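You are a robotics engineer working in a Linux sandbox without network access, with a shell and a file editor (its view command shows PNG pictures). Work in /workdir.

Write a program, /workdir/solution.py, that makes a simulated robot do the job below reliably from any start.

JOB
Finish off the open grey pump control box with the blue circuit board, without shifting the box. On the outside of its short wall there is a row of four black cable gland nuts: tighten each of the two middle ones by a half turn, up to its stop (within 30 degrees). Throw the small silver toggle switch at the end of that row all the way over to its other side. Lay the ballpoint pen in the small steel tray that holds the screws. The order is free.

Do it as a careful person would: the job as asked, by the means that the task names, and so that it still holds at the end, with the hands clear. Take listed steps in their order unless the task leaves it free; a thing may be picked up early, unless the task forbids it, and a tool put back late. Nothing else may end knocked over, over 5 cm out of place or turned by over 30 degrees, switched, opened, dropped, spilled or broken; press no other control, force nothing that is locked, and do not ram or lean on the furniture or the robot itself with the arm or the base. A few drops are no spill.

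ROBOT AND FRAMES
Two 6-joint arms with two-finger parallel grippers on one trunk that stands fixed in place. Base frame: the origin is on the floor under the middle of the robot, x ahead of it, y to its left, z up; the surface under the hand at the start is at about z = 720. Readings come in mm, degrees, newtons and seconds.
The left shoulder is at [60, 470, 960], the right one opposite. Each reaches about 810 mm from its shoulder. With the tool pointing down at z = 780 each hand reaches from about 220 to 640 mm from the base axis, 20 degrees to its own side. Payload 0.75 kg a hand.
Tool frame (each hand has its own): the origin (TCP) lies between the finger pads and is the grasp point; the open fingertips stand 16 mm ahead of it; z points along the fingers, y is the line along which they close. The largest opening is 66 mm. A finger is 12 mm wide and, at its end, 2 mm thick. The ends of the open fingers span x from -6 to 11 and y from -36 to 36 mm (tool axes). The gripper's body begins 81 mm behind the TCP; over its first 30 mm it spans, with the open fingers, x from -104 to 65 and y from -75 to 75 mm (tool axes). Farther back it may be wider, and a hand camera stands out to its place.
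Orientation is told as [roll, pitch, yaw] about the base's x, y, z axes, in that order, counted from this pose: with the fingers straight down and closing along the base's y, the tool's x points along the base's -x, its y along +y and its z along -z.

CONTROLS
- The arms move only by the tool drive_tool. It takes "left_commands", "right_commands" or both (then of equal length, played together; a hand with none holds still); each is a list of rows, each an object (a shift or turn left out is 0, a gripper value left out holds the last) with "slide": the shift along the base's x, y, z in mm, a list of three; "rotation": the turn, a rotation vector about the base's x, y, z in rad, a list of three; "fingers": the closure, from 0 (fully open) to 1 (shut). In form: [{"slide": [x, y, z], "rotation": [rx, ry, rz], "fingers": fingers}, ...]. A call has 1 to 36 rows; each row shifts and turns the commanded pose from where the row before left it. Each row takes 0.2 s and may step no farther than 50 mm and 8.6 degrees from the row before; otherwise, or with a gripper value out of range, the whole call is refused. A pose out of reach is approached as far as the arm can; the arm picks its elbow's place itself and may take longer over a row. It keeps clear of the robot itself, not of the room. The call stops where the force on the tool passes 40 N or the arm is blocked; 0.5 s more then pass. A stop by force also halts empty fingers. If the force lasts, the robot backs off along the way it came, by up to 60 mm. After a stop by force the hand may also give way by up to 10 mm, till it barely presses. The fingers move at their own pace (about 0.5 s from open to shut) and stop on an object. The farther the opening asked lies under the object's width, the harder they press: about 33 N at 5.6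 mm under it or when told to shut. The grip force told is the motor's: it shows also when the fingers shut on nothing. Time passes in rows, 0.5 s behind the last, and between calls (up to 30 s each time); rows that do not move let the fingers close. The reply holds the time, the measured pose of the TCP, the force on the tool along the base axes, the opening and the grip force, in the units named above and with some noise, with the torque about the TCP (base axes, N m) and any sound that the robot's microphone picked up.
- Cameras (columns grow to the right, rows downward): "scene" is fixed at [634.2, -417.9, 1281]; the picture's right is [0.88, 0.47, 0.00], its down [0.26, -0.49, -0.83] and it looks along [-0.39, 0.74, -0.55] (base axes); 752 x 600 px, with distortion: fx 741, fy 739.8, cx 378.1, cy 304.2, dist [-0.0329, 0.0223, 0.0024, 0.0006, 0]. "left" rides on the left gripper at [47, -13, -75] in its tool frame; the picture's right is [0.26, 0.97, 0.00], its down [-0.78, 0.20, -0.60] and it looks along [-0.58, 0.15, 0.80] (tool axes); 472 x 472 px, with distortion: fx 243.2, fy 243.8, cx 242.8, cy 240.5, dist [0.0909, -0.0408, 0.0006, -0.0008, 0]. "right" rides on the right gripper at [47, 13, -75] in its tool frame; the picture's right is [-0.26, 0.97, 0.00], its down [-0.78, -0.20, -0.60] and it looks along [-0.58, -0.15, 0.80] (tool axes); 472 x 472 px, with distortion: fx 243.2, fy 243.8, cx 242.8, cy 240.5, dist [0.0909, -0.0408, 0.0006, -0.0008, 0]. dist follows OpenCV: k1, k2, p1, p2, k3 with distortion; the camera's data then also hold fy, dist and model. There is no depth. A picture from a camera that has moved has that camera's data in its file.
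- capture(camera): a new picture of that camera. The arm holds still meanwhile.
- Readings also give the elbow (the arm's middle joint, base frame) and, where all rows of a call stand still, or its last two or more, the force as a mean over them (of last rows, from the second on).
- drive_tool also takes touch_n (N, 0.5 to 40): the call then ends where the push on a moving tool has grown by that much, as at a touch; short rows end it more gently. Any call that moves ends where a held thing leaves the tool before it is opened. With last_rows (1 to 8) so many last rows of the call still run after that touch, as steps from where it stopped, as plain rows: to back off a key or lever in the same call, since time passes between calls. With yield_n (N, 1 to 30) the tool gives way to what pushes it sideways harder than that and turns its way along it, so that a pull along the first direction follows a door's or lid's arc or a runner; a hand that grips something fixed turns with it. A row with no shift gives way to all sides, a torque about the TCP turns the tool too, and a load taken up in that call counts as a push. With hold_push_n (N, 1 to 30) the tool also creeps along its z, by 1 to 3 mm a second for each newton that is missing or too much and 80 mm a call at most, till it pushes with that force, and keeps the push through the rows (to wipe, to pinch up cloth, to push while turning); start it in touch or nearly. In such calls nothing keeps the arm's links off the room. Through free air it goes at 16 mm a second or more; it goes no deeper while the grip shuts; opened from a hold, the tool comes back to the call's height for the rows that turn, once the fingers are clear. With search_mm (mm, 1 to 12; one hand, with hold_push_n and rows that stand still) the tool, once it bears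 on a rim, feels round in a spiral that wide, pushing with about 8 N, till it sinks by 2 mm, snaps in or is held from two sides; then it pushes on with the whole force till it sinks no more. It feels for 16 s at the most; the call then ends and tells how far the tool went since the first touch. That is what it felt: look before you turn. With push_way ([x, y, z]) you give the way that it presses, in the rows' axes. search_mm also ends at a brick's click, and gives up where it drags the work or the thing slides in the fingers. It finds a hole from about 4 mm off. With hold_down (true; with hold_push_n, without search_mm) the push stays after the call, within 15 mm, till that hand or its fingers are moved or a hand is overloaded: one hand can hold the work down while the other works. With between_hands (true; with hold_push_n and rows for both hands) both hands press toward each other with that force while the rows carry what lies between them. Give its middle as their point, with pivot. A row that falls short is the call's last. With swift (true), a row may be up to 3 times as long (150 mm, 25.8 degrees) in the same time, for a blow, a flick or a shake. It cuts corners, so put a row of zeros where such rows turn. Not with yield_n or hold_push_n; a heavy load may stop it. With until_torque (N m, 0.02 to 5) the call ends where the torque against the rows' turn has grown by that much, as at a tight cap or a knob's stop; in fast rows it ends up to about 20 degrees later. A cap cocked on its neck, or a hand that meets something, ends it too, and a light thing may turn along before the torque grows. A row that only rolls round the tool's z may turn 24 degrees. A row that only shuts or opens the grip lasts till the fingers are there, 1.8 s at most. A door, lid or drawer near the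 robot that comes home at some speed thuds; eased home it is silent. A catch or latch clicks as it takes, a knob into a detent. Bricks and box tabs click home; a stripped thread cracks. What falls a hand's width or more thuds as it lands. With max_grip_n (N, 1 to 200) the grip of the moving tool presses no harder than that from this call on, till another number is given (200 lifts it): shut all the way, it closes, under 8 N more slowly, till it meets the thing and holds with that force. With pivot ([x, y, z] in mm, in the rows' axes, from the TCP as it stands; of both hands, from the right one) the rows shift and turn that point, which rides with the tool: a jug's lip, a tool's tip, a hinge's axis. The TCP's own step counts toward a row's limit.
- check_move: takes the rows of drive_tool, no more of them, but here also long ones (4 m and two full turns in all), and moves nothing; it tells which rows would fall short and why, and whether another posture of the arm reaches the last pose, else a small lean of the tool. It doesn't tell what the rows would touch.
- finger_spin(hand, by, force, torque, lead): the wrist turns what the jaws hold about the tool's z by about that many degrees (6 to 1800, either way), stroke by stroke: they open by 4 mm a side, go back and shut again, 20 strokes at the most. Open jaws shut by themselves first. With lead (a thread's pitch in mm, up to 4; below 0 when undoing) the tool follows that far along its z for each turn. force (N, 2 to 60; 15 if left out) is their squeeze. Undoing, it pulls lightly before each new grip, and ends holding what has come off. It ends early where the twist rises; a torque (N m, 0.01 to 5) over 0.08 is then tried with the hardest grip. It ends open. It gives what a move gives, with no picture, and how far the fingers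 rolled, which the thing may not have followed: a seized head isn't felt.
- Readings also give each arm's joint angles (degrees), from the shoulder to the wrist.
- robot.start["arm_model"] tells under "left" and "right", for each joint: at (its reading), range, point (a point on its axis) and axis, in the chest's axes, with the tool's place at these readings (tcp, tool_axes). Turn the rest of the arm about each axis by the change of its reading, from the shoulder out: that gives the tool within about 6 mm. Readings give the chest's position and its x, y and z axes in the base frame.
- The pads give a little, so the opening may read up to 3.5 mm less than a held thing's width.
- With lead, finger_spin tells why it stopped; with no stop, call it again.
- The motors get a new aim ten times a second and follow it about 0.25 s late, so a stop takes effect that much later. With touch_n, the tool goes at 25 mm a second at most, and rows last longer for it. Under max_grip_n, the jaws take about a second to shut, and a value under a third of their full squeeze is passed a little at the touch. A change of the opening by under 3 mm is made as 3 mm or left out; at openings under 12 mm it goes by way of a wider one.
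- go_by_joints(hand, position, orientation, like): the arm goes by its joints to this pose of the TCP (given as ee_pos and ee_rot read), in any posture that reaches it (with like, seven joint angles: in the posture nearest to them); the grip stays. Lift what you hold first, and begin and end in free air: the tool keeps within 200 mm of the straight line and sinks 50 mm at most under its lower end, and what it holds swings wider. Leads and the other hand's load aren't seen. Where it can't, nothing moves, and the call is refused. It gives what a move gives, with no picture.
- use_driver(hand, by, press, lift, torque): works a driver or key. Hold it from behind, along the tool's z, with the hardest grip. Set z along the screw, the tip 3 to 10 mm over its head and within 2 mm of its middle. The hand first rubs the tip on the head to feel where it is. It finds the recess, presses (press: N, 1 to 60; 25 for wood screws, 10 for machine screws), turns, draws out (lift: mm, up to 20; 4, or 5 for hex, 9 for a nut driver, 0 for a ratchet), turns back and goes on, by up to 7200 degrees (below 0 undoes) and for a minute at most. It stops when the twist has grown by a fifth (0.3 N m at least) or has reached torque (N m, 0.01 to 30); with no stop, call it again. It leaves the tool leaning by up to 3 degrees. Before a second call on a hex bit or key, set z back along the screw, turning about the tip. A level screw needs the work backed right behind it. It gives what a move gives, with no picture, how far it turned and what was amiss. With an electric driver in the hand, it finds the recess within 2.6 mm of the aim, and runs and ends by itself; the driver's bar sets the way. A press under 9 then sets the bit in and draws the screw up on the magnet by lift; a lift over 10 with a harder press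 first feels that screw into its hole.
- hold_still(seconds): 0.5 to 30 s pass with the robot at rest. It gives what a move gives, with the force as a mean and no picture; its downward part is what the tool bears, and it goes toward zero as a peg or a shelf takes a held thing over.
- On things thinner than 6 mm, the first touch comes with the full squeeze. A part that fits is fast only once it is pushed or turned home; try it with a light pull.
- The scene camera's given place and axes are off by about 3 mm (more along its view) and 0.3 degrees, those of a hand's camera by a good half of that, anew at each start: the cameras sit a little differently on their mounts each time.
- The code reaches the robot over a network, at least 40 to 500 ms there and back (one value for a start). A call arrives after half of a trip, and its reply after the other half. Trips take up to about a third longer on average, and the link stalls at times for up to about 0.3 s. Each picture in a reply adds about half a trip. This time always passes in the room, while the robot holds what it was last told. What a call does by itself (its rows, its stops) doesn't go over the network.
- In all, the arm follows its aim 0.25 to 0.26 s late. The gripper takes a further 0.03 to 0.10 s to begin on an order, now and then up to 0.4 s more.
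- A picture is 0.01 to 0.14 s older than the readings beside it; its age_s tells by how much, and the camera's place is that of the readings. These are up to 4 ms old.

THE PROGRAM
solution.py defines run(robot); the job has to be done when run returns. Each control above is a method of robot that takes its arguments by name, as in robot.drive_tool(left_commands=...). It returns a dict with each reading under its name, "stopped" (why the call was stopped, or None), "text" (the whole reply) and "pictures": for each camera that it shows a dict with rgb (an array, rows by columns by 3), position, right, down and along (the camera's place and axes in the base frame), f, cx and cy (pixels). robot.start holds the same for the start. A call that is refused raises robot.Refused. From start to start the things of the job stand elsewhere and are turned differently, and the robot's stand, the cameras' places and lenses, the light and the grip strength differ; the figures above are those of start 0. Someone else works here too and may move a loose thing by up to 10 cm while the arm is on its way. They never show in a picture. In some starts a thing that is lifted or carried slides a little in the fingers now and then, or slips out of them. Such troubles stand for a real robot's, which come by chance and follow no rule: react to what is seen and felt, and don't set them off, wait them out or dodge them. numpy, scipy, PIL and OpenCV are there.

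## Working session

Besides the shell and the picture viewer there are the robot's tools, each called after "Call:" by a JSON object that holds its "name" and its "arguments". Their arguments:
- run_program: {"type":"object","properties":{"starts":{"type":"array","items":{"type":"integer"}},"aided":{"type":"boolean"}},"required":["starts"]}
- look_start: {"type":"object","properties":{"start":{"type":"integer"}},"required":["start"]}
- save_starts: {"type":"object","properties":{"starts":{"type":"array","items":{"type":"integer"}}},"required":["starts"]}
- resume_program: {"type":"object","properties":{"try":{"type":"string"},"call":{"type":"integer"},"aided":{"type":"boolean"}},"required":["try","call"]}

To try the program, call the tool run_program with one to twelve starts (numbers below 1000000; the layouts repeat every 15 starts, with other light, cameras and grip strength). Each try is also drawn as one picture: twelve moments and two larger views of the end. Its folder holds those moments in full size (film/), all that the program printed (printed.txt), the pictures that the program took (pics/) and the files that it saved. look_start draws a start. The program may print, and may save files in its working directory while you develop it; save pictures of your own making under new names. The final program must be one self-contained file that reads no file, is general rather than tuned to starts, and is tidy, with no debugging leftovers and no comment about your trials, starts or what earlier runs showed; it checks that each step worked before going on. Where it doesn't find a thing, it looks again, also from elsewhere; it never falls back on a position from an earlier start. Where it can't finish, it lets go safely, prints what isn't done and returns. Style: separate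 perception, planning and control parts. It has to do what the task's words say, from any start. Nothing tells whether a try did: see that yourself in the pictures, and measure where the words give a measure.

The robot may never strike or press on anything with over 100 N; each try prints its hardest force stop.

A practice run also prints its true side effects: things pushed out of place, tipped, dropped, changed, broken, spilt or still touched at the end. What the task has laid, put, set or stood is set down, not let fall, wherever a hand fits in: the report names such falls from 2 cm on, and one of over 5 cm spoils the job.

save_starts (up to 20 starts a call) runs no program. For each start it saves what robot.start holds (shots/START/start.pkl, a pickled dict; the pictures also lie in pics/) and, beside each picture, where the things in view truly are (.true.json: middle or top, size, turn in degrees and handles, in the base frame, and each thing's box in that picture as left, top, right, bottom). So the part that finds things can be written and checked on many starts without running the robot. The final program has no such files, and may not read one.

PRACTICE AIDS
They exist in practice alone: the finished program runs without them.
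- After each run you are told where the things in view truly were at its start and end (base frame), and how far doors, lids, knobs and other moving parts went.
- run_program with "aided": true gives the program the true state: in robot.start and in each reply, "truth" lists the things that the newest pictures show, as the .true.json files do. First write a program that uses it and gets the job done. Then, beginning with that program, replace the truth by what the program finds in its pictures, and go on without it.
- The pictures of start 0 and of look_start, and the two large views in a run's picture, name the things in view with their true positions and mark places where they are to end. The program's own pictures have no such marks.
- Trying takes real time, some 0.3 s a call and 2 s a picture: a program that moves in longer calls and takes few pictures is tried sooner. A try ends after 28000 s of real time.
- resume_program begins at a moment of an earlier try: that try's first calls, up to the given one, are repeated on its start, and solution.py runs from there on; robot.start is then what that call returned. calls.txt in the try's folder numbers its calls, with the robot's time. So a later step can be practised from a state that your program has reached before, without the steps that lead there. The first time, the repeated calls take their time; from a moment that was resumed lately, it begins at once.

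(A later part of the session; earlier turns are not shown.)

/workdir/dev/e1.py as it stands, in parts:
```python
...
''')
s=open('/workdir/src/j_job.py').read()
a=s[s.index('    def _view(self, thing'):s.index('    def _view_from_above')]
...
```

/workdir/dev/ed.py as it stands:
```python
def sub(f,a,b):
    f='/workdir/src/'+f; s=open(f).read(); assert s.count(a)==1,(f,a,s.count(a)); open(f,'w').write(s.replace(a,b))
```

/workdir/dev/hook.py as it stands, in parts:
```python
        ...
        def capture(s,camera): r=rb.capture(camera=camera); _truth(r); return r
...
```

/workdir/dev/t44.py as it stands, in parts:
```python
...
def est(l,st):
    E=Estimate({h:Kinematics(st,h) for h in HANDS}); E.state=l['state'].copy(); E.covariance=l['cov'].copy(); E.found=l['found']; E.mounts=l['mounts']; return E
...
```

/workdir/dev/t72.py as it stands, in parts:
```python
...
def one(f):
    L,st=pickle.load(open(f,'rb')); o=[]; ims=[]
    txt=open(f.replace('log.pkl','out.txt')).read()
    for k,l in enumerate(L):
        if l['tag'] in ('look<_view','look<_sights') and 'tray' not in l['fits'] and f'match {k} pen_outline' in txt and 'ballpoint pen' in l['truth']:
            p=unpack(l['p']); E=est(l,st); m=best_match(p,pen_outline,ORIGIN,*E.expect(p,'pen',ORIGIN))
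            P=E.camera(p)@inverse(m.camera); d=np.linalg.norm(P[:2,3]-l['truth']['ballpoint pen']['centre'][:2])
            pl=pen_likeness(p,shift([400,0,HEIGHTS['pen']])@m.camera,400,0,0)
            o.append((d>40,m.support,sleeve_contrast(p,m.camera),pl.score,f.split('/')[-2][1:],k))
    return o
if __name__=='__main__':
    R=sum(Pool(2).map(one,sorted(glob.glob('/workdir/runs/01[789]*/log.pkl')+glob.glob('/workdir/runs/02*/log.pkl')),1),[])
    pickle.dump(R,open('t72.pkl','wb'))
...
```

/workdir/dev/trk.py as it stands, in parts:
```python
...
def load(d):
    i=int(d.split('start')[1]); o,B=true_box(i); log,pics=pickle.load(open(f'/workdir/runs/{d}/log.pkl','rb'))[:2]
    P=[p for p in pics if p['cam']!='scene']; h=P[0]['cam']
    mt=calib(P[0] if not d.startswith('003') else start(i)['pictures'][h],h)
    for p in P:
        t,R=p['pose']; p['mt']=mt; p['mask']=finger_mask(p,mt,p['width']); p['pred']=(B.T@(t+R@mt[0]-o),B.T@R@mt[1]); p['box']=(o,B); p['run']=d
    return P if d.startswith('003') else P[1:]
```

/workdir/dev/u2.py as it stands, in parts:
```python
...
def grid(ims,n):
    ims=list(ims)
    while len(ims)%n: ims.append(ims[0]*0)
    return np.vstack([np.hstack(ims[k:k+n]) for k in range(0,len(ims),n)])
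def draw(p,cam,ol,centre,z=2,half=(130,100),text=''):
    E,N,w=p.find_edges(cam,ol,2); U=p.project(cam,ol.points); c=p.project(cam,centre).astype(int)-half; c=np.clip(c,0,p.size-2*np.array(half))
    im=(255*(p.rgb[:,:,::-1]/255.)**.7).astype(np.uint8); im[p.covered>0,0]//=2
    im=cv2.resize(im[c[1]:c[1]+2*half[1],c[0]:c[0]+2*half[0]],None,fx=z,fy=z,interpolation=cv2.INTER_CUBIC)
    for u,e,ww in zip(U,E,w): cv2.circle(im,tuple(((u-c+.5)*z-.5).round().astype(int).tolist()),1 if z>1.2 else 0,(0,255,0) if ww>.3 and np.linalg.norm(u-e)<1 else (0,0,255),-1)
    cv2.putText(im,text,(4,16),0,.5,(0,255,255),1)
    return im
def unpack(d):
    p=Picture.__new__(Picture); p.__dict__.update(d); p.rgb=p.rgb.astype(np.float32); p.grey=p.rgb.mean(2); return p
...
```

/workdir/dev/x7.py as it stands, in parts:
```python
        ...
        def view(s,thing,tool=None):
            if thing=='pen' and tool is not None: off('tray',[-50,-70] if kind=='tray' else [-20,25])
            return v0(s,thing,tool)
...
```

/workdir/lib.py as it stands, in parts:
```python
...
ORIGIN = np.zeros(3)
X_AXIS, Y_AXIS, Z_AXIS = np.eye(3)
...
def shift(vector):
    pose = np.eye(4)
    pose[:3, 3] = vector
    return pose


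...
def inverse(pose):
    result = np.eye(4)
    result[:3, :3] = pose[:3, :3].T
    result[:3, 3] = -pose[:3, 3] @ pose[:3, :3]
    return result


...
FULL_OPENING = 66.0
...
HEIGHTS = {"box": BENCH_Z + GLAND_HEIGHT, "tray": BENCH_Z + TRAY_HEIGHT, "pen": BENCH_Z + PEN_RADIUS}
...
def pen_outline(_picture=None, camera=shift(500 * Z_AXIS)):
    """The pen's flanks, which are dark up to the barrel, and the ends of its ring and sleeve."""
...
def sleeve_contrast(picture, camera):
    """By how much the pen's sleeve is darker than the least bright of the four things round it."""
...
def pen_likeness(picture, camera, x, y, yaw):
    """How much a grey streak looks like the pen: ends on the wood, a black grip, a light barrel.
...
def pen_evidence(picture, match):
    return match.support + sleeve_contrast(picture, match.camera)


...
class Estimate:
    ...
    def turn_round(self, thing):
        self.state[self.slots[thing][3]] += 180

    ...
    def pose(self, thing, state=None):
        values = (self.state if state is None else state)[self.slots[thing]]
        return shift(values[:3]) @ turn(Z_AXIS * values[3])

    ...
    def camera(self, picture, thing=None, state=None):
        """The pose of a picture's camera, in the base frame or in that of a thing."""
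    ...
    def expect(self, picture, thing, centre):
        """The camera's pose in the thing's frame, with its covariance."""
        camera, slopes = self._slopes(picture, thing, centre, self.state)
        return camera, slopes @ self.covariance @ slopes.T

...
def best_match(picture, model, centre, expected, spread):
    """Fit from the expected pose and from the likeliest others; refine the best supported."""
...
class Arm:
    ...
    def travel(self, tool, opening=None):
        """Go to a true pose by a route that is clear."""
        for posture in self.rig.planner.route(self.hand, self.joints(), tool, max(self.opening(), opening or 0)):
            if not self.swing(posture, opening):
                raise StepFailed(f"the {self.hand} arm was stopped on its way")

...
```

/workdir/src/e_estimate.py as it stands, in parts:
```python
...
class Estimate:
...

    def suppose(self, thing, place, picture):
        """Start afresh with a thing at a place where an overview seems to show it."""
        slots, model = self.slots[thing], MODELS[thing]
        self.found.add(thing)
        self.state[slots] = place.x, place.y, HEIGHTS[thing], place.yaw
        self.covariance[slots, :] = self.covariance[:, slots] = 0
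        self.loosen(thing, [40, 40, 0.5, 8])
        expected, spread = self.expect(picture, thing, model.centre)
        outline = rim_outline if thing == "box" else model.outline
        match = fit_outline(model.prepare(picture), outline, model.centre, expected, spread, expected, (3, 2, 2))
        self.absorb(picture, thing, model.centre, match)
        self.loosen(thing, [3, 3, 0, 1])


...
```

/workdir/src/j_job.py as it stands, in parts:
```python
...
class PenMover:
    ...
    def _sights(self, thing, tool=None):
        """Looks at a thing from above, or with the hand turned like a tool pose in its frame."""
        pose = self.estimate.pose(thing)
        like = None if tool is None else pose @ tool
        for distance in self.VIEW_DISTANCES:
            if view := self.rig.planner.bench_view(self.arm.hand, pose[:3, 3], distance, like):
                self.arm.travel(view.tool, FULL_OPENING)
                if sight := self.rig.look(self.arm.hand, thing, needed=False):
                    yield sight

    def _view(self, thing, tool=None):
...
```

```bash
cd /workdir/dev; cat t44.py | head -30; cat > t82.py <<'EOF'
from t44 import *
import sys
ims=[]
for f in sys.argv[1:]:
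    L,st=pickle.load(open(f'/workdir/runs/{f}/log.pkl','rb'))
    txt=open(f'/workdir/runs/{f}/out.txt').read()
    n=0
    for k,l in enumerate(L):
        if f'match {k} pen_outline' in txt and l['tag'].startswith('look') and 'pen' not in l['fits'] and 'tray' not in l['fits']:
            p=unpack(l['p']); E=est(l,st); m=best_match(p,pen_outline,ORIGIN,*E.expect(p,'pen',ORIGIN))
            P=E.camera(p)@inverse(m.camera); d=np.linalg.norm(P[:2,3]-l['truth']['ballpoint pen']['centre'][:2])
            lk=pen_likeness(p, shift(HEIGHTS["pen"] * Z_AXIS) @ m.camera, 0, 0, 0).score
            t='%d s%.2f c%.2f L%.2f D%d'%(k,m.support,sleeve_contrast(p,m.camera),lk,np.linalg.norm(m.camera[:3,3]))
            print(f,l['tag'],t,'off',int(d))
            if d<40 and n<8:
                n+=1; ims.append(draw(p,m.camera,pen_outline(p,m.camera),np.array([-10.,0,0]),1.3,(150,150),t))
cv2.imwrite('/workdir/v/t82.png',grid(ims,4))
EOF
python3 t82.py 026_start103 026_start118
```

```text
from u2 import *
def logs(pat='01[67]*'):
    for f in sorted(glob.glob(f'/workdir/runs/{pat}/log.pkl')):
        L,st=pickle.load(open(f,'rb')); yield f.split('/')[-2],L,st
def est(l,st):
    E=Estimate({h:Kinematics(st,h) for h in HANDS}); E.state=l['state'].copy(); E.covariance=l['cov'].copy(); E.found=l['found']; E.mounts=l['mounts']; return E
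def penrect(p,cam,res=.125,hx=80,hy=11):
    tw=unit(cam[:3,3]*[0,1,1]); left=np.cross(tw,X_AXIS)
    X,Y=np.meshgrid(np.arange(-hx,hx,res),np.arange(hy,-hy,-res)); U=p.project(cam,X[...,None]*X_AXIS+Y[...,None]*left).astype(np.float32)
    return cv2.remap(p.rgb,U,None,cv2.INTER_CUBIC).clip(0,255)
if __name__=='__main__':
    ims=[]
    for name,L,st in logs():
        c=[l for l in L if 'pen' in l['fits'] and '_pick' in l['tag']]
        if not c: continue
        l=c[0]; p=unpack(l['p']); cam=l['fits']['pen']; im=penrect(p,cam,.2); im=(255*(im/np.percentile(im,99.5)).clip(0,1)**.8).astype(np.uint8)[:,:,::-1].copy()
        for x in range(-69,70,3):
            for s in (-1,1): cv2.circle(im,(int((x+80)/.2),int((11-s*np.interp(x,*PEN_PROFILE.T))/.2)),0,(0,255,0))
        cv2.putText(im,name[4:]+str(cam[:3,3].astype(int)),(4,14),0,.45,(0,255,255),1); ims.append(im)
    G=grid(ims,2); t=cv2.imread('/workdir/runs/017_start44/pics/032_right.png')[:330]; t2=cv2.imread('/workdir/runs/017_start44/pics/012_right.png')[:330]
    cv2.imwrite('/workdir/v/t44.png',np.vstack([G,np.pad(np.hstack([t,t2]),((0,0),(0,G.shape[1]-944),(0,0)))]))
026_start103 look<_sights 17 s0.37 c0.01 L0.00 D221 off 27
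026_start103 look<_sights 18 s0.46 c-0.01 L0.00 D259 off 24
026_start103 look<_sights 19 s0.59 c-0.08 L0.24 D172 off 12
026_start103 look<_pick 24 s0.53 c-0.09 L0.10 D140 off 11
026_start103 look<_sights 28 s0.63 c-0.08 L0.30 D209 off 12
026_start103 look<_sights 29 s0.67 c-0.07 L0.32 D251 off 14
026_start103 look<_sights 30 s0.53 c-0.10 L0.28 D175 off 11
026_start103 look<_sights 34 s0.63 c-0.12 L0.28 D210 off 15
026_start103 look<_sights 35 s0.69 c-0.06 L0.31 D253 off 13
026_start103 look<_sights 36 s0.55 c-0.14 L0.24 D173 off 10
026_start103 look<_sights 40 s0.63 c-0.09 L0.30 D211 off 12
026_start103 look<_sights 41 s0.69 c-0.07 L0.33 D254 off 13
026_start103 look<_sights 42 s0.54 c-0.15 L0.28 D171 off 14
026_start103 look<_sights 46 s0.63 c-0.15 L0.30 D209 off 15
026_start103 look<_sights 47 s0.69 c-0.06 L0.33 D255 off 14
026_start103 look<_sights 48 s0.55 c-0.16 L0.28 D174 off 14
026_start118 look<_sights 4 s0.39 c-0.06 L0.94 D197 off 6
026_start118 look<_sights 5 s0.39 c-0.09 L0.62 D259 off 8
026_start118 look<_sights 6 s0.39 c-0.06 L0.98 D162 off 3
026_start118 look<_sights 8 s0.40 c-0.04 L0.92 D201 off 7
026_start118 look<_sights 11 s0.40 c-0.03 L0.22 D210 off 10
026_start118 look<_sights 12 s0.42 c-0.06 L0.24 D255 off 11
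026_start118 look<_sights 13 s0.53 c-0.46 L0.00 D170 off 14
026_start118 look<_sights 15 s0.39 c0.01 L1.02 D205 off 8
026_start118 look<_sights 16 s0.45 c-0.02 L0.96 D253 off 10
026_start118 look<_sights 17 s0.38 c0.02 L0.27 D174 off 6
026_start118 look<_sights 19 s0.40 c0.01 L0.96 D212 off 17
026_start118 look<_sights 22 s0.52 c-0.11 L0.50 D210 off 6
026_start118 look<_sights 23 s0.53 c0.07 L0.28 D254 off 0
026_start118 look<_sights 24 s0.50 c-0.07 L0.42 D173 off 2
026_start118 look<_sights 26 s0.40 c-0.02 L0.93 D202 off 17
026_start118 look<_sights 27 s0.40 c-0.01 L0.97 D250 off 19
026_start118 look<_sights 28 s0.40 c0.01 L0.35 D177 off 7
026_start118 look<_sights 30 s0.38 c-0.08 L0.70 D209 off 9
026_start118 look<_sights 31 s0.37 c0.09 L0.93 D258 off 16
026_start118 look<_sights 32 s0.38 c0.13 L0.87 D173 off 18
```

View /workdir/v/t82.png

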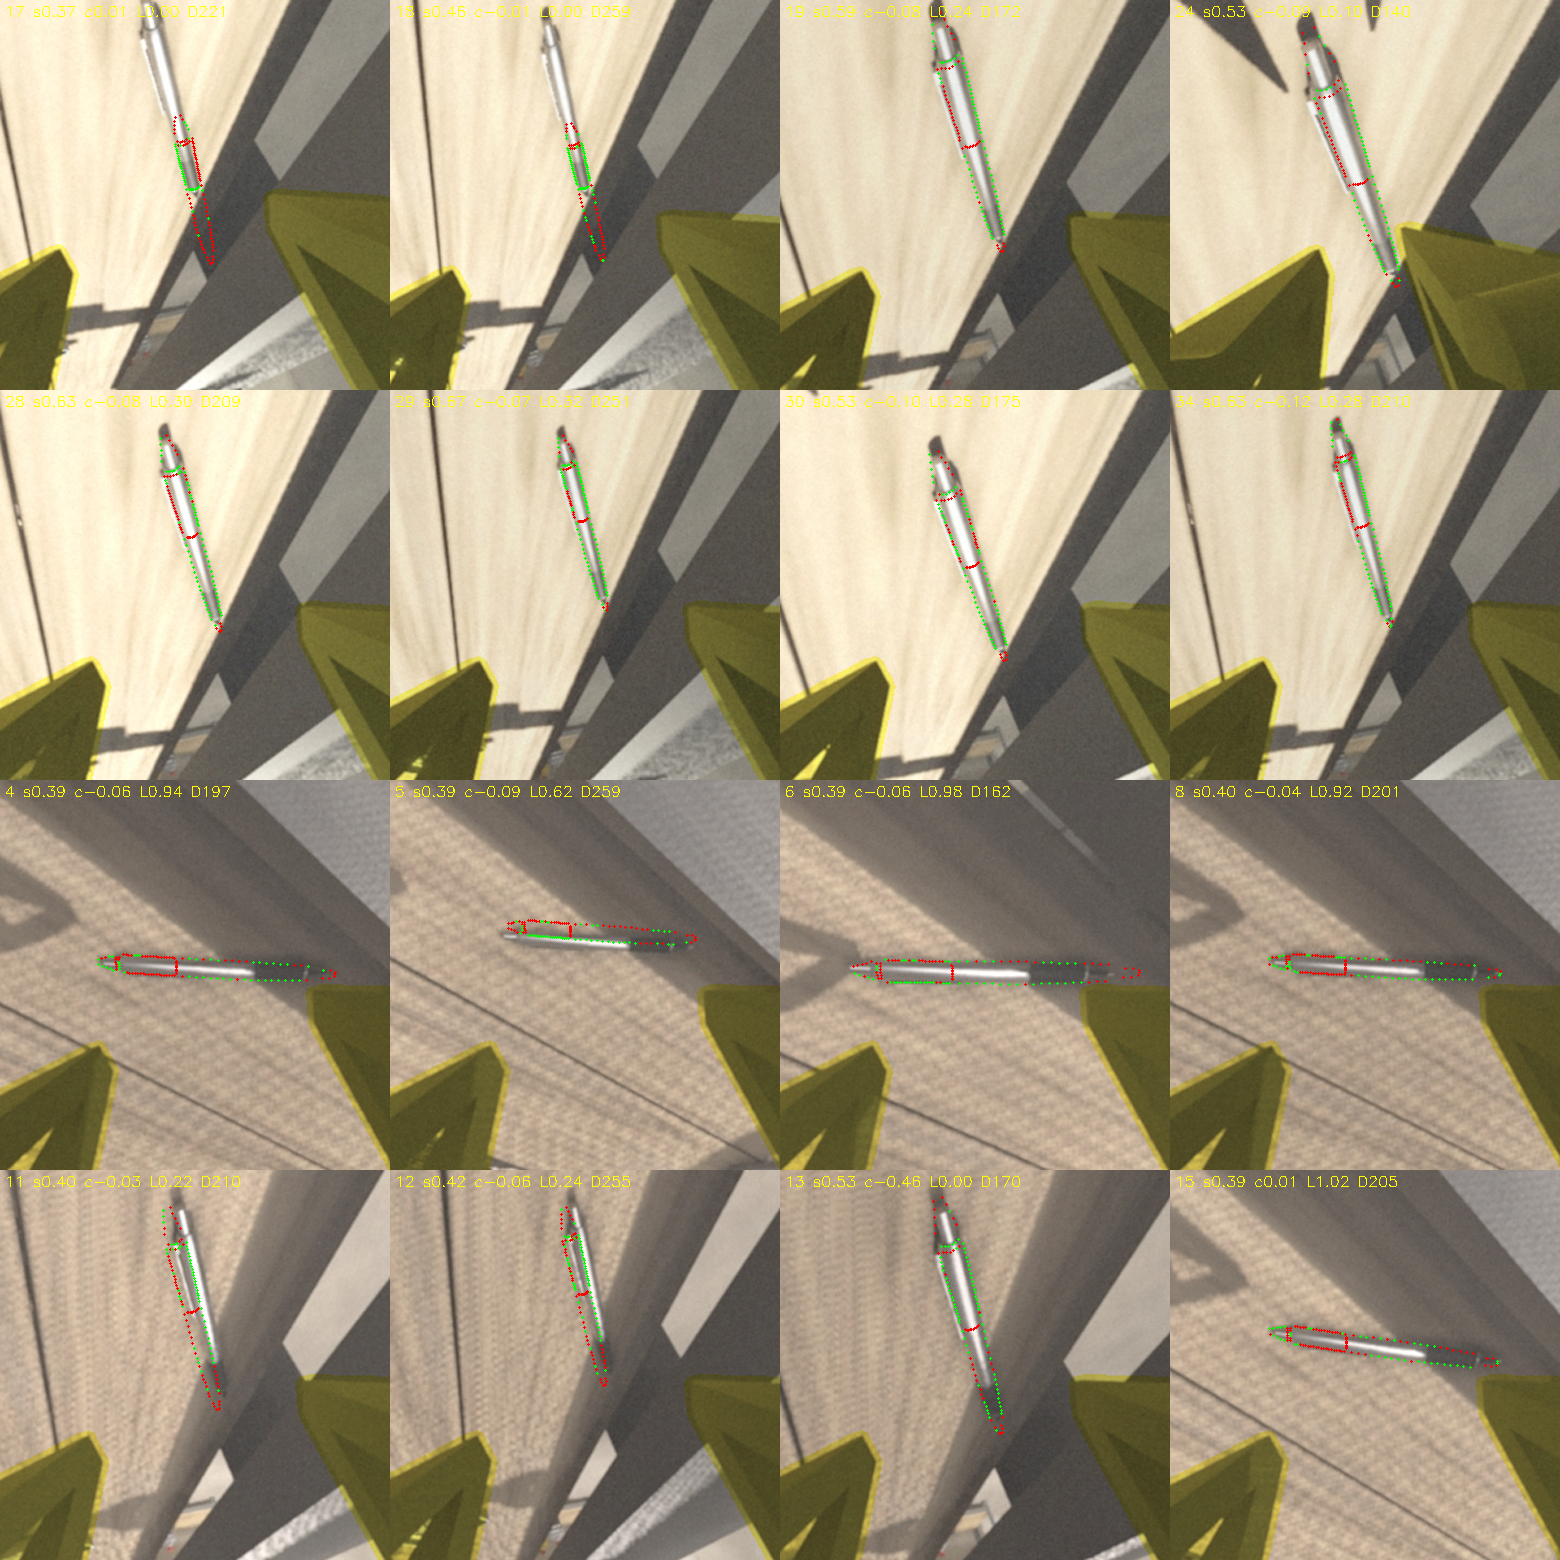

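```bash
cd /workdir/dev; cat > t83.py <<'EOF'
from t44 import *
from multiprocessing import Pool
cv2.setNumThreads(1)
def one(f):
    L,st=pickle.load(open(f,'rb')); o=[]
    txt=open(f.replace('log.pkl','out.txt')).read()
    for k,l in enumerate(L):
        if l['tag'] in ('look<_view','look<_sights') and 'tray' not in l['fits'] and f'match {k} pen_outline' in txt and 'ballpoint pen' in l['truth']:
            p=unpack(l['p']); E=est(l,st); T=l['truth']['ballpoint pen']; r=[]
            d0=np.linalg.norm(E.pose('pen')[:2,3]-T['centre'][:2])
            for _ in range(2):
                m=best_match(p,pen_outline,ORIGIN,*E.expect(p,'pen',ORIGIN))
                P=E.camera(p)@inverse(m.camera); d=np.linalg.norm(P[:2,3]-T['centre'][:2])
                dy=(np.degrees(np.arctan2(P[1,0],P[0,0]))-T['yaw']+180)%360-180
                pl=pen_likeness(p,shift([0,0,HEIGHTS['pen']])@m.camera,0,0,0)
                r.append((m.support,sleeve_contrast(p,m.camera),pl.score,d,dy,m.strain,np.linalg.norm(m.camera[:3,3]))); E.turn_round('pen')
            o.append((f.split('/')[-2][1:],k,d0,np.array(r)))
    return o
if __name__=='__main__':
    R=sum(Pool(2).map(one,sorted(glob.glob('/workdir/runs/01[789]*/log.pkl')+glob.glob('/workdir/runs/02*/log.pkl')),1),[])
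    pickle.dump(R,open('t83.pkl','wb')); print(len(R))
EOF
time python3 t83.py; python3 - <<'EOF'
import pickle,numpy as np
np.set_printoptions(suppress=True,precision=2,linewidth=200)
R=pickle.load(open('/workdir/dev/t83.pkl','rb'))
for n,k,d0,r in R:
    if n in('26_start103','26_start118') and k<31: print(n[-3:],k,int(d0),r[0,:3],r[0,3:5].astype(int),'|',r[1,:3],r[1,3:5].astype(int))
EOF
```

```text
302
103 15 17 [0.47 0.02 0.96] [   8 -178] | [0.68 0.56 1.09] [3 3]
103 17 7 [0.37 0.01 0.  ] [ 27 178] | [0.82 0.3  0.69] [13  0]
103 18 7 [ 0.46 -0.01  0.  ] [ 24 179] | [0.84 0.33 0.72] [16  0]
103 19 7 [ 0.59 -0.08  0.24] [  12 -178] | [0.8  0.24 0.62] [11  0]
103 21 7 [ 0.59 -0.08  0.99] [   7 -178] | [0.66 0.47 1.  ] [2 0]
103 23 9 [ 0.74 -0.05  0.95] [ 12 178] | [0.82 0.63 1.06] [10 -1]
103 26 9 [0.59 0.08 1.  ] [  8 178] | [0.67 0.49 1.05] [ 3 -1]
103 28 9 [ 0.63 -0.08  0.3 ] [ 12 178] | [0.79 0.16 0.61] [13 -1]
103 29 9 [ 0.67 -0.07  0.32] [ 14 178] | [0.84 0.27 0.81] [13 -1]
103 30 9 [ 0.53 -0.1   0.28] [ 11 179] | [0.77 0.23 0.75] [11 -1]
118 4 8 [ 0.39 -0.06  0.94] [   6 -176] | [0.64 0.32 1.28] [7 5]
118 5 8 [ 0.39 -0.09  0.62] [   8 -177] | [0.67 0.41 1.28] [12  4]
118 6 8 [ 0.39 -0.06  0.98] [   3 -175] | [0.61 0.36 1.22] [6 5]
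118 8 7 [ 0.4  -0.04  0.92] [   7 -176] | [0.63 0.31 1.28] [8 5]
118 9 7 [0.53 0.   0.93] [  14 -176] | [0.71 0.41 1.28] [12  5]
118 11 8 [ 0.4  -0.03  0.22] [ 10 178] | [0.58 0.08 0.82] [14  1]
118 12 8 [ 0.42 -0.06  0.24] [ 11 178] | [0.58 0.05 0.84] [14  1]
118 13 8 [ 0.53 -0.46  0.  ] [ 14 179] | [ 0.54 -0.03  0.86] [14  0]
118 15 9 [0.39 0.01 1.02] [  8 179] | [0.6  0.29 1.28] [4 1]
118 16 9 [ 0.45 -0.02  0.96] [ 10 178] | [0.65 0.39 1.26] [5 0]
118 17 9 [0.38 0.02 0.27] [  6 176] | [0.6  0.38 1.18] [4 1]
118 19 17 [0.4  0.01 0.96] [  17 -179] | [0.6  0.31 1.26] [3 1]
118 20 17 [0.43 0.08 0.91] [ 18 179] | [0.65 0.35 1.27] [6 1]
118 22 16 [ 0.52 -0.11  0.5 ] [  6 177] | [0.54 0.27 0.98] [ 4 -1]
118 23 16 [0.53 0.07 0.28] [  0 176] | [0.58 0.28 1.02] [ 6 -1]
118 24 16 [ 0.5  -0.07  0.42] [  2 177] | [0.55 0.32 0.88] [3 0]
118 26 16 [ 0.4  -0.02  0.93] [ 17 178] | [0.61 0.31 1.25] [1 1]
118 27 16 [ 0.4  -0.01  0.97] [ 19 179] | [0.64 0.39 1.28] [3 1]
118 28 16 [0.4  0.01 0.35] [  7 176] | [0.56 0.34 1.15] [2 1]
118 30 16 [ 0.38 -0.08  0.7 ] [  9 179] | [0.61 0.36 1.11] [ 3 -1]
real	1m9.249s
user	2m5.994s
sys	0m2.609s
```

```bash
cd /workdir/dev; python3 - <<'EOF'
import pickle,numpy as np
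np.set_printoptions(suppress=True,precision=2,linewidth=200)
R=pickle.load(open('/workdir/dev/t83.pkl','rb'))
P=[];N=[]
for n,k,d0,r in R:
    ok=(np.abs(r[:,4])<25)&(r[:,3]<40)
    if ok.any():
        i=int(ok.argmax()); P.append((r[i,0]+r[i,1]-r[1-i,0]-r[1-i,1],n,k,r[i,:3],r[1-i,:3],int(r[i,6])))
    else:
        i=int((r[:,0]+r[:,1]).argmax()); N.append((r[i,0]+r[i,1],n,k,r[i,:3],int(r[i,3]),int(r[i,6])))
print(len(P),len(N))
for p in sorted(P,key=lambda p:p[0])[:5]: print('margin',round(p[0],2),*p[1:])
for p in sorted(P,key=lambda p:p[3][0]+p[3][1])[:8]: print('weak',*p[1:])
for p in sorted(P,key=lambda p:p[3][2])[:4]: print('weakL',*p[1:])
for p in sorted(N,key=lambda p:-p[0])[:8]: print('neg',*p[1:])
for p in sorted(N,key=lambda p:-p[3][2])[:5]: print('negL',*p[1:])
EOF
```

```text
231 71
margin 0.07 18_start58 20 [ 0.68 -0.13  1.03] [ 0.5  -0.02  0.05] 212
margin 0.08 17_start41 4 [ 0.49 -0.01  0.78] [ 0.41 -0.01  0.  ] 198
margin 0.13 17_start40 9 [ 0.59 -0.02  1.16] [0.37 0.07 0.2 ] 202
margin 0.16 18_start58 22 [ 0.65 -0.09  0.86] [ 0.43 -0.02  0.07] 212
margin 0.23 26_start118 37 [0.54 0.27 1.2 ] [0.51 0.08 1.17] 214
weak 17_start41 4 [ 0.49 -0.01  0.78] [ 0.41 -0.01  0.  ] 198
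weak 26_start118 13 [ 0.54 -0.03  0.86] [ 0.53 -0.46  0.  ] 173
weak 18_start58 20 [ 0.68 -0.13  1.03] [ 0.5  -0.02  0.05] 212
weak 18_start58 22 [ 0.65 -0.09  0.86] [ 0.43 -0.02  0.07] 212
weak 17_start40 9 [ 0.59 -0.02  1.16] [0.37 0.07 0.2 ] 202
weak 26_start118 12 [0.58 0.05 0.84] [ 0.42 -0.06  0.24] 256
weak 26_start118 11 [0.58 0.08 0.82] [ 0.4  -0.03  0.22] 210
weak 22_start66 46 [0.47 0.3  0.77] [ 0.44 -0.48  0.  ] 215
weakL 26_start103 28 [0.79 0.16 0.61] [ 0.63 -0.08  0.3 ] 209
weakL 26_start103 19 [0.8  0.24 0.62] [ 0.59 -0.08  0.24] 175
weakL 17_start41 14 [0.7  0.52 0.63] [ 0.37 -0.03  0.04] 205
weakL 26_start103 42 [0.76 0.22 0.64] [ 0.54 -0.15  0.28] 173
neg 23_start45 27 [0.75 0.41 1.39] 62 210
neg 23_start45 15 [0.72 0.41 1.43] 62 210
neg 23_start45 33 [0.74 0.38 1.39] 63 209
neg 23_start45 21 [0.73 0.38 1.42] 64 215
neg 25_start103 54 [0.73 0.2  0.15] 279 209
neg 25_start103 97 [0.7  0.22 0.22] 336 200
neg 25_start103 67 [0.84 0.07 0.27] 297 217
neg 25_start103 77 [0.86 0.05 0.25] 300 216
negL 23_start45 15 [0.72 0.41 1.43] 62 210
negL 23_start45 21 [0.73 0.38 1.42] 64 215
negL 23_start45 27 [0.75 0.41 1.39] 62 210
negL 23_start45 33 [0.74 0.38 1.39] 63 209
negL 23_start45 24 [ 0.51 -0.05  0.61] 67 258
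```

```bash
cd /workdir/dev; python3 - <<'EOF'
from ed import sub
sub('e_estimate.py','''    def suppose(self, thing, place, picture):''','''    def orient_pen(self, picture):
        """Turn the pen end for end if it matches a picture better that way."""
        def evidence():
            return pen_evidence(picture, best_match(picture, pen_outline, ORIGIN, *self.expect(picture, "pen", ORIGIN)))

        as_supposed = evidence()
        self.turn_round("pen")
        if evidence() < as_supposed:
            self.turn_round("pen")

    def suppose(self, thing, place, picture):''')
sub('j_job.py','''                self.arm.travel(view.tool, FULL_OPENING)
                if sight :=''','''                self.arm.travel(view.tool, FULL_OPENING)
                if thing == "pen":
                    self.estimate.orient_pen(self.rig.capture(self.arm.hand))
                if sight :=''')
EOF
cd ..; ./build.sh "dev/x6.py dev/hook.py"; cat dev/pp.sh; cat src/g_penplan.py
```

```text
python /workdir/dev/pens.py /workdir/runs/$1_* | sed 's/the pen is not seen where it should be/pen?/g; s/the tray is not seen where it should be/tray?/g; s/<in tray False>/N/g; s/<in tray True>/YES/' | cut -c1-${2:-600}


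PEN_OPENING, PEN_RELEASE, PEN_STANDOFF = 26, 17, 45.0
CARRY_LIFT = 35.0   # the pen travels low, just clear of the things on the bench
HANDOVER_X = 300.0  # from here outwards either hand has room beside the robot's plate

Pick = namedtuple("Pick", "merit grip lean")
Lay = namedtuple("Lay", "merit pen")
# grip is the tool in the pen's frame, release the pen in the tray's frame as the fingers open.
Errand = namedtuple("Errand", "merit grip way release")


def pen_grip(heading, rake, lean):
    """The tool in the pen's frame, raked along it and leant about it, its tips on the bench."""
    tool = turn(X_AXIS * lean) @ turn(Y_AXIS * rake) @ attitude(heading, 90, 0) @ shift(-TIPS)
    lowest = apply(tool, hand_points(round(2 * PEN_RADIUS))[0])[:, 2].min()
    return tool @ shift(Z_AXIS * (lowest + PEN_RADIUS) / -tool[2, 2])


def gap_in_tray(points):
    """How far points stand above the tray's floor, walls and screws."""
    heights = np.where(np.any(np.abs(points[:, :2]) > TRAY_HALF_SIZE - 5, axis=1), 0, TRAY_SHEET - TRAY_HEIGHT)
    for block in (SCREW_SHANKS, SCREW_HEADS):
        low, high = np.transpose(block)
        heights[np.all((points > low - 2) & (points < high + 2), axis=1, where=[True, True, False])] = high[2]
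    return np.min(points[:, 2] - heights)


def yaw_and_roll(pose):
    return np.degrees([np.arctan2(pose[1, 0], pose[0, 0]), np.arctan2(pose[2, 1], pose[2, 2])])


class PenPlanner:
    """Chooses how one hand takes the pen, carries it and lays it down."""

    def __init__(self, planner, hand):
        self.planner, self.estimate, self.hand = planner, planner.estimate, hand

    def _ease(self, tools, grip):
        """A merit for the reach and the room that these poses leave; None if either is too small."""
        freedom = min(self.planner.freedom(self.hand, tool) for tool in tools)
        if freedom < 2 * JOINT_RESERVE:
            return None
        pen = apply(inverse(grip), np.linspace(-X_AXIS, X_AXIS, 15) * PEN_HALF_LENGTH)
        room = min(self.planner.clearance(tool, PEN_OPENING, "bench") for tool in tools)
        if room < 6 or min(self.planner.gap(apply(tool, pen)) for tool in tools) < 2 * PEN_RADIUS:
            return None
        return 2 * min(freedom, 14) + 2 * min(room, 20)

    def picks(self):
        """For each attitude of the hand, the grip nearest to the pen's middle that there is room for."""
        pen = self.estimate.pose("pen")
        outwards = np.sign(pen[0, 0]) * X_AXIS
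        for heading, rake, lean in itertools.product((0, 180), range(-50, 51, 10), range(-24, 25, 6)):
            central = pen_grip(heading, rake, lean)
            for offset in (0, 8, 16):
                grip = shift(offset * outwards) @ central
                if (ease := self._ease([pen @ grip, pen @ grip @ shift(-PEN_STANDOFF * Z_AXIS)], grip)) is not None:
                    off_sleeve = max(0, (grip @ self.estimate.mounts[self.hand])[0, 3])
                    yield Pick(ease - 0.015 * rake ** 2 - 0.15 * lean ** 2 - 0.15 * off_sleeve - offset, grip, lean)
                    break

    def lays(self, pick):
        tray, fingers = self.estimate.pose("tray"), hand_points(PEN_RELEASE)[0]
        for rest, lean in itertools.product(pen_rests(), range(-36, 37, 12)):
            pen = rest @ turn(X_AXIS * (lean - pick.lean))
            ease = self._ease([tray @ pen @ pick.grip], pick.grip)
            if ease is not None:
                drop = max(1.5, 2 - gap_in_tray(apply(pen @ pick.grip, fingers)))
                yield Lay(ease - 0.01 * lean ** 2 - 2 * drop + 10 * rest[2, 0], shift(drop * Z_AXIS) @ pen)

    def handovers(self, pick):
        """As a last resort, a place on the bench halfway to the tray, for the other hand to go on from."""
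        pen, tray = self.estimate.pose("pen"), self.estimate.pose("tray")
        half = (tray - pen)[:3, 3] * [0.5, 0.5, 0]
        place = shift(half + X_AXIS * max(0, HANDOVER_X - pen[0, 3] - half[0])) @ pen
        if np.linalg.norm(half) > 2 * PEN_HALF_LENGTH and self._ease([place @ pick.grip], pick.grip) is not None:
            yield Lay(-1000, inverse(tray) @ place)

    def carry(self, grip, start, end):
        """Tool poses that take the pen, level, from over one pose to over another; None if none do."""
        (first_yaw, first_roll), (last_yaw, last_roll) = yaw_and_roll(start), yaw_and_roll(end)
        short_way = wrap(last_yaw - first_yaw)
        for swivel in (short_way, short_way - 360 * np.sign(short_way)):
            count = int(max(np.linalg.norm((end - start)[:2, 3]) / 12, abs(swivel) / 4, 3))
            stations = np.linspace([*start[:2, 3], first_yaw, first_roll],
                                   [*end[:2, 3], first_yaw + swivel, last_roll], count + 1)
            tools = [shift([x, y, HEIGHTS["pen"] + CARRY_LIFT]) @ turn(Z_AXIS * yaw) @ turn(X_AXIS * roll) @ grip
                     for x, y, yaw, roll in stations]
            if self._ease(tools, grip) is not None:
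                return tools
        return None

    def lookouts(self, errand):
        """Poses at the end of the way from which the camera sees past the fingers to the tray."""
        forward = unit(errand.way[-1][:3, 0] * [1, 1, 0])
        tools = [shift(step * forward) @ errand.way[-1] for step in (-40, 0, 40)]
        return [tool for tool in tools if self._ease([tool], errand.grip) is not None]

    def errand(self):
        """The best pick and lay with a way between them; None if this hand has none."""
        pen, tray = self.estimate.pose("pen"), self.estimate.pose("tray")
        pairs = [(pick.merit + lay.merit, pick.grip, lay.pen)
                 for pick in self.picks() for lay in (*self.lays(pick), *self.handovers(pick))]
        for merit, grip, release in sorted(pairs, key=lambda pair: -pair[0]):
            if way := self.carry(grip, pen, tray @ release):
                return Errand(merit, grip, way, release)
        return None
```

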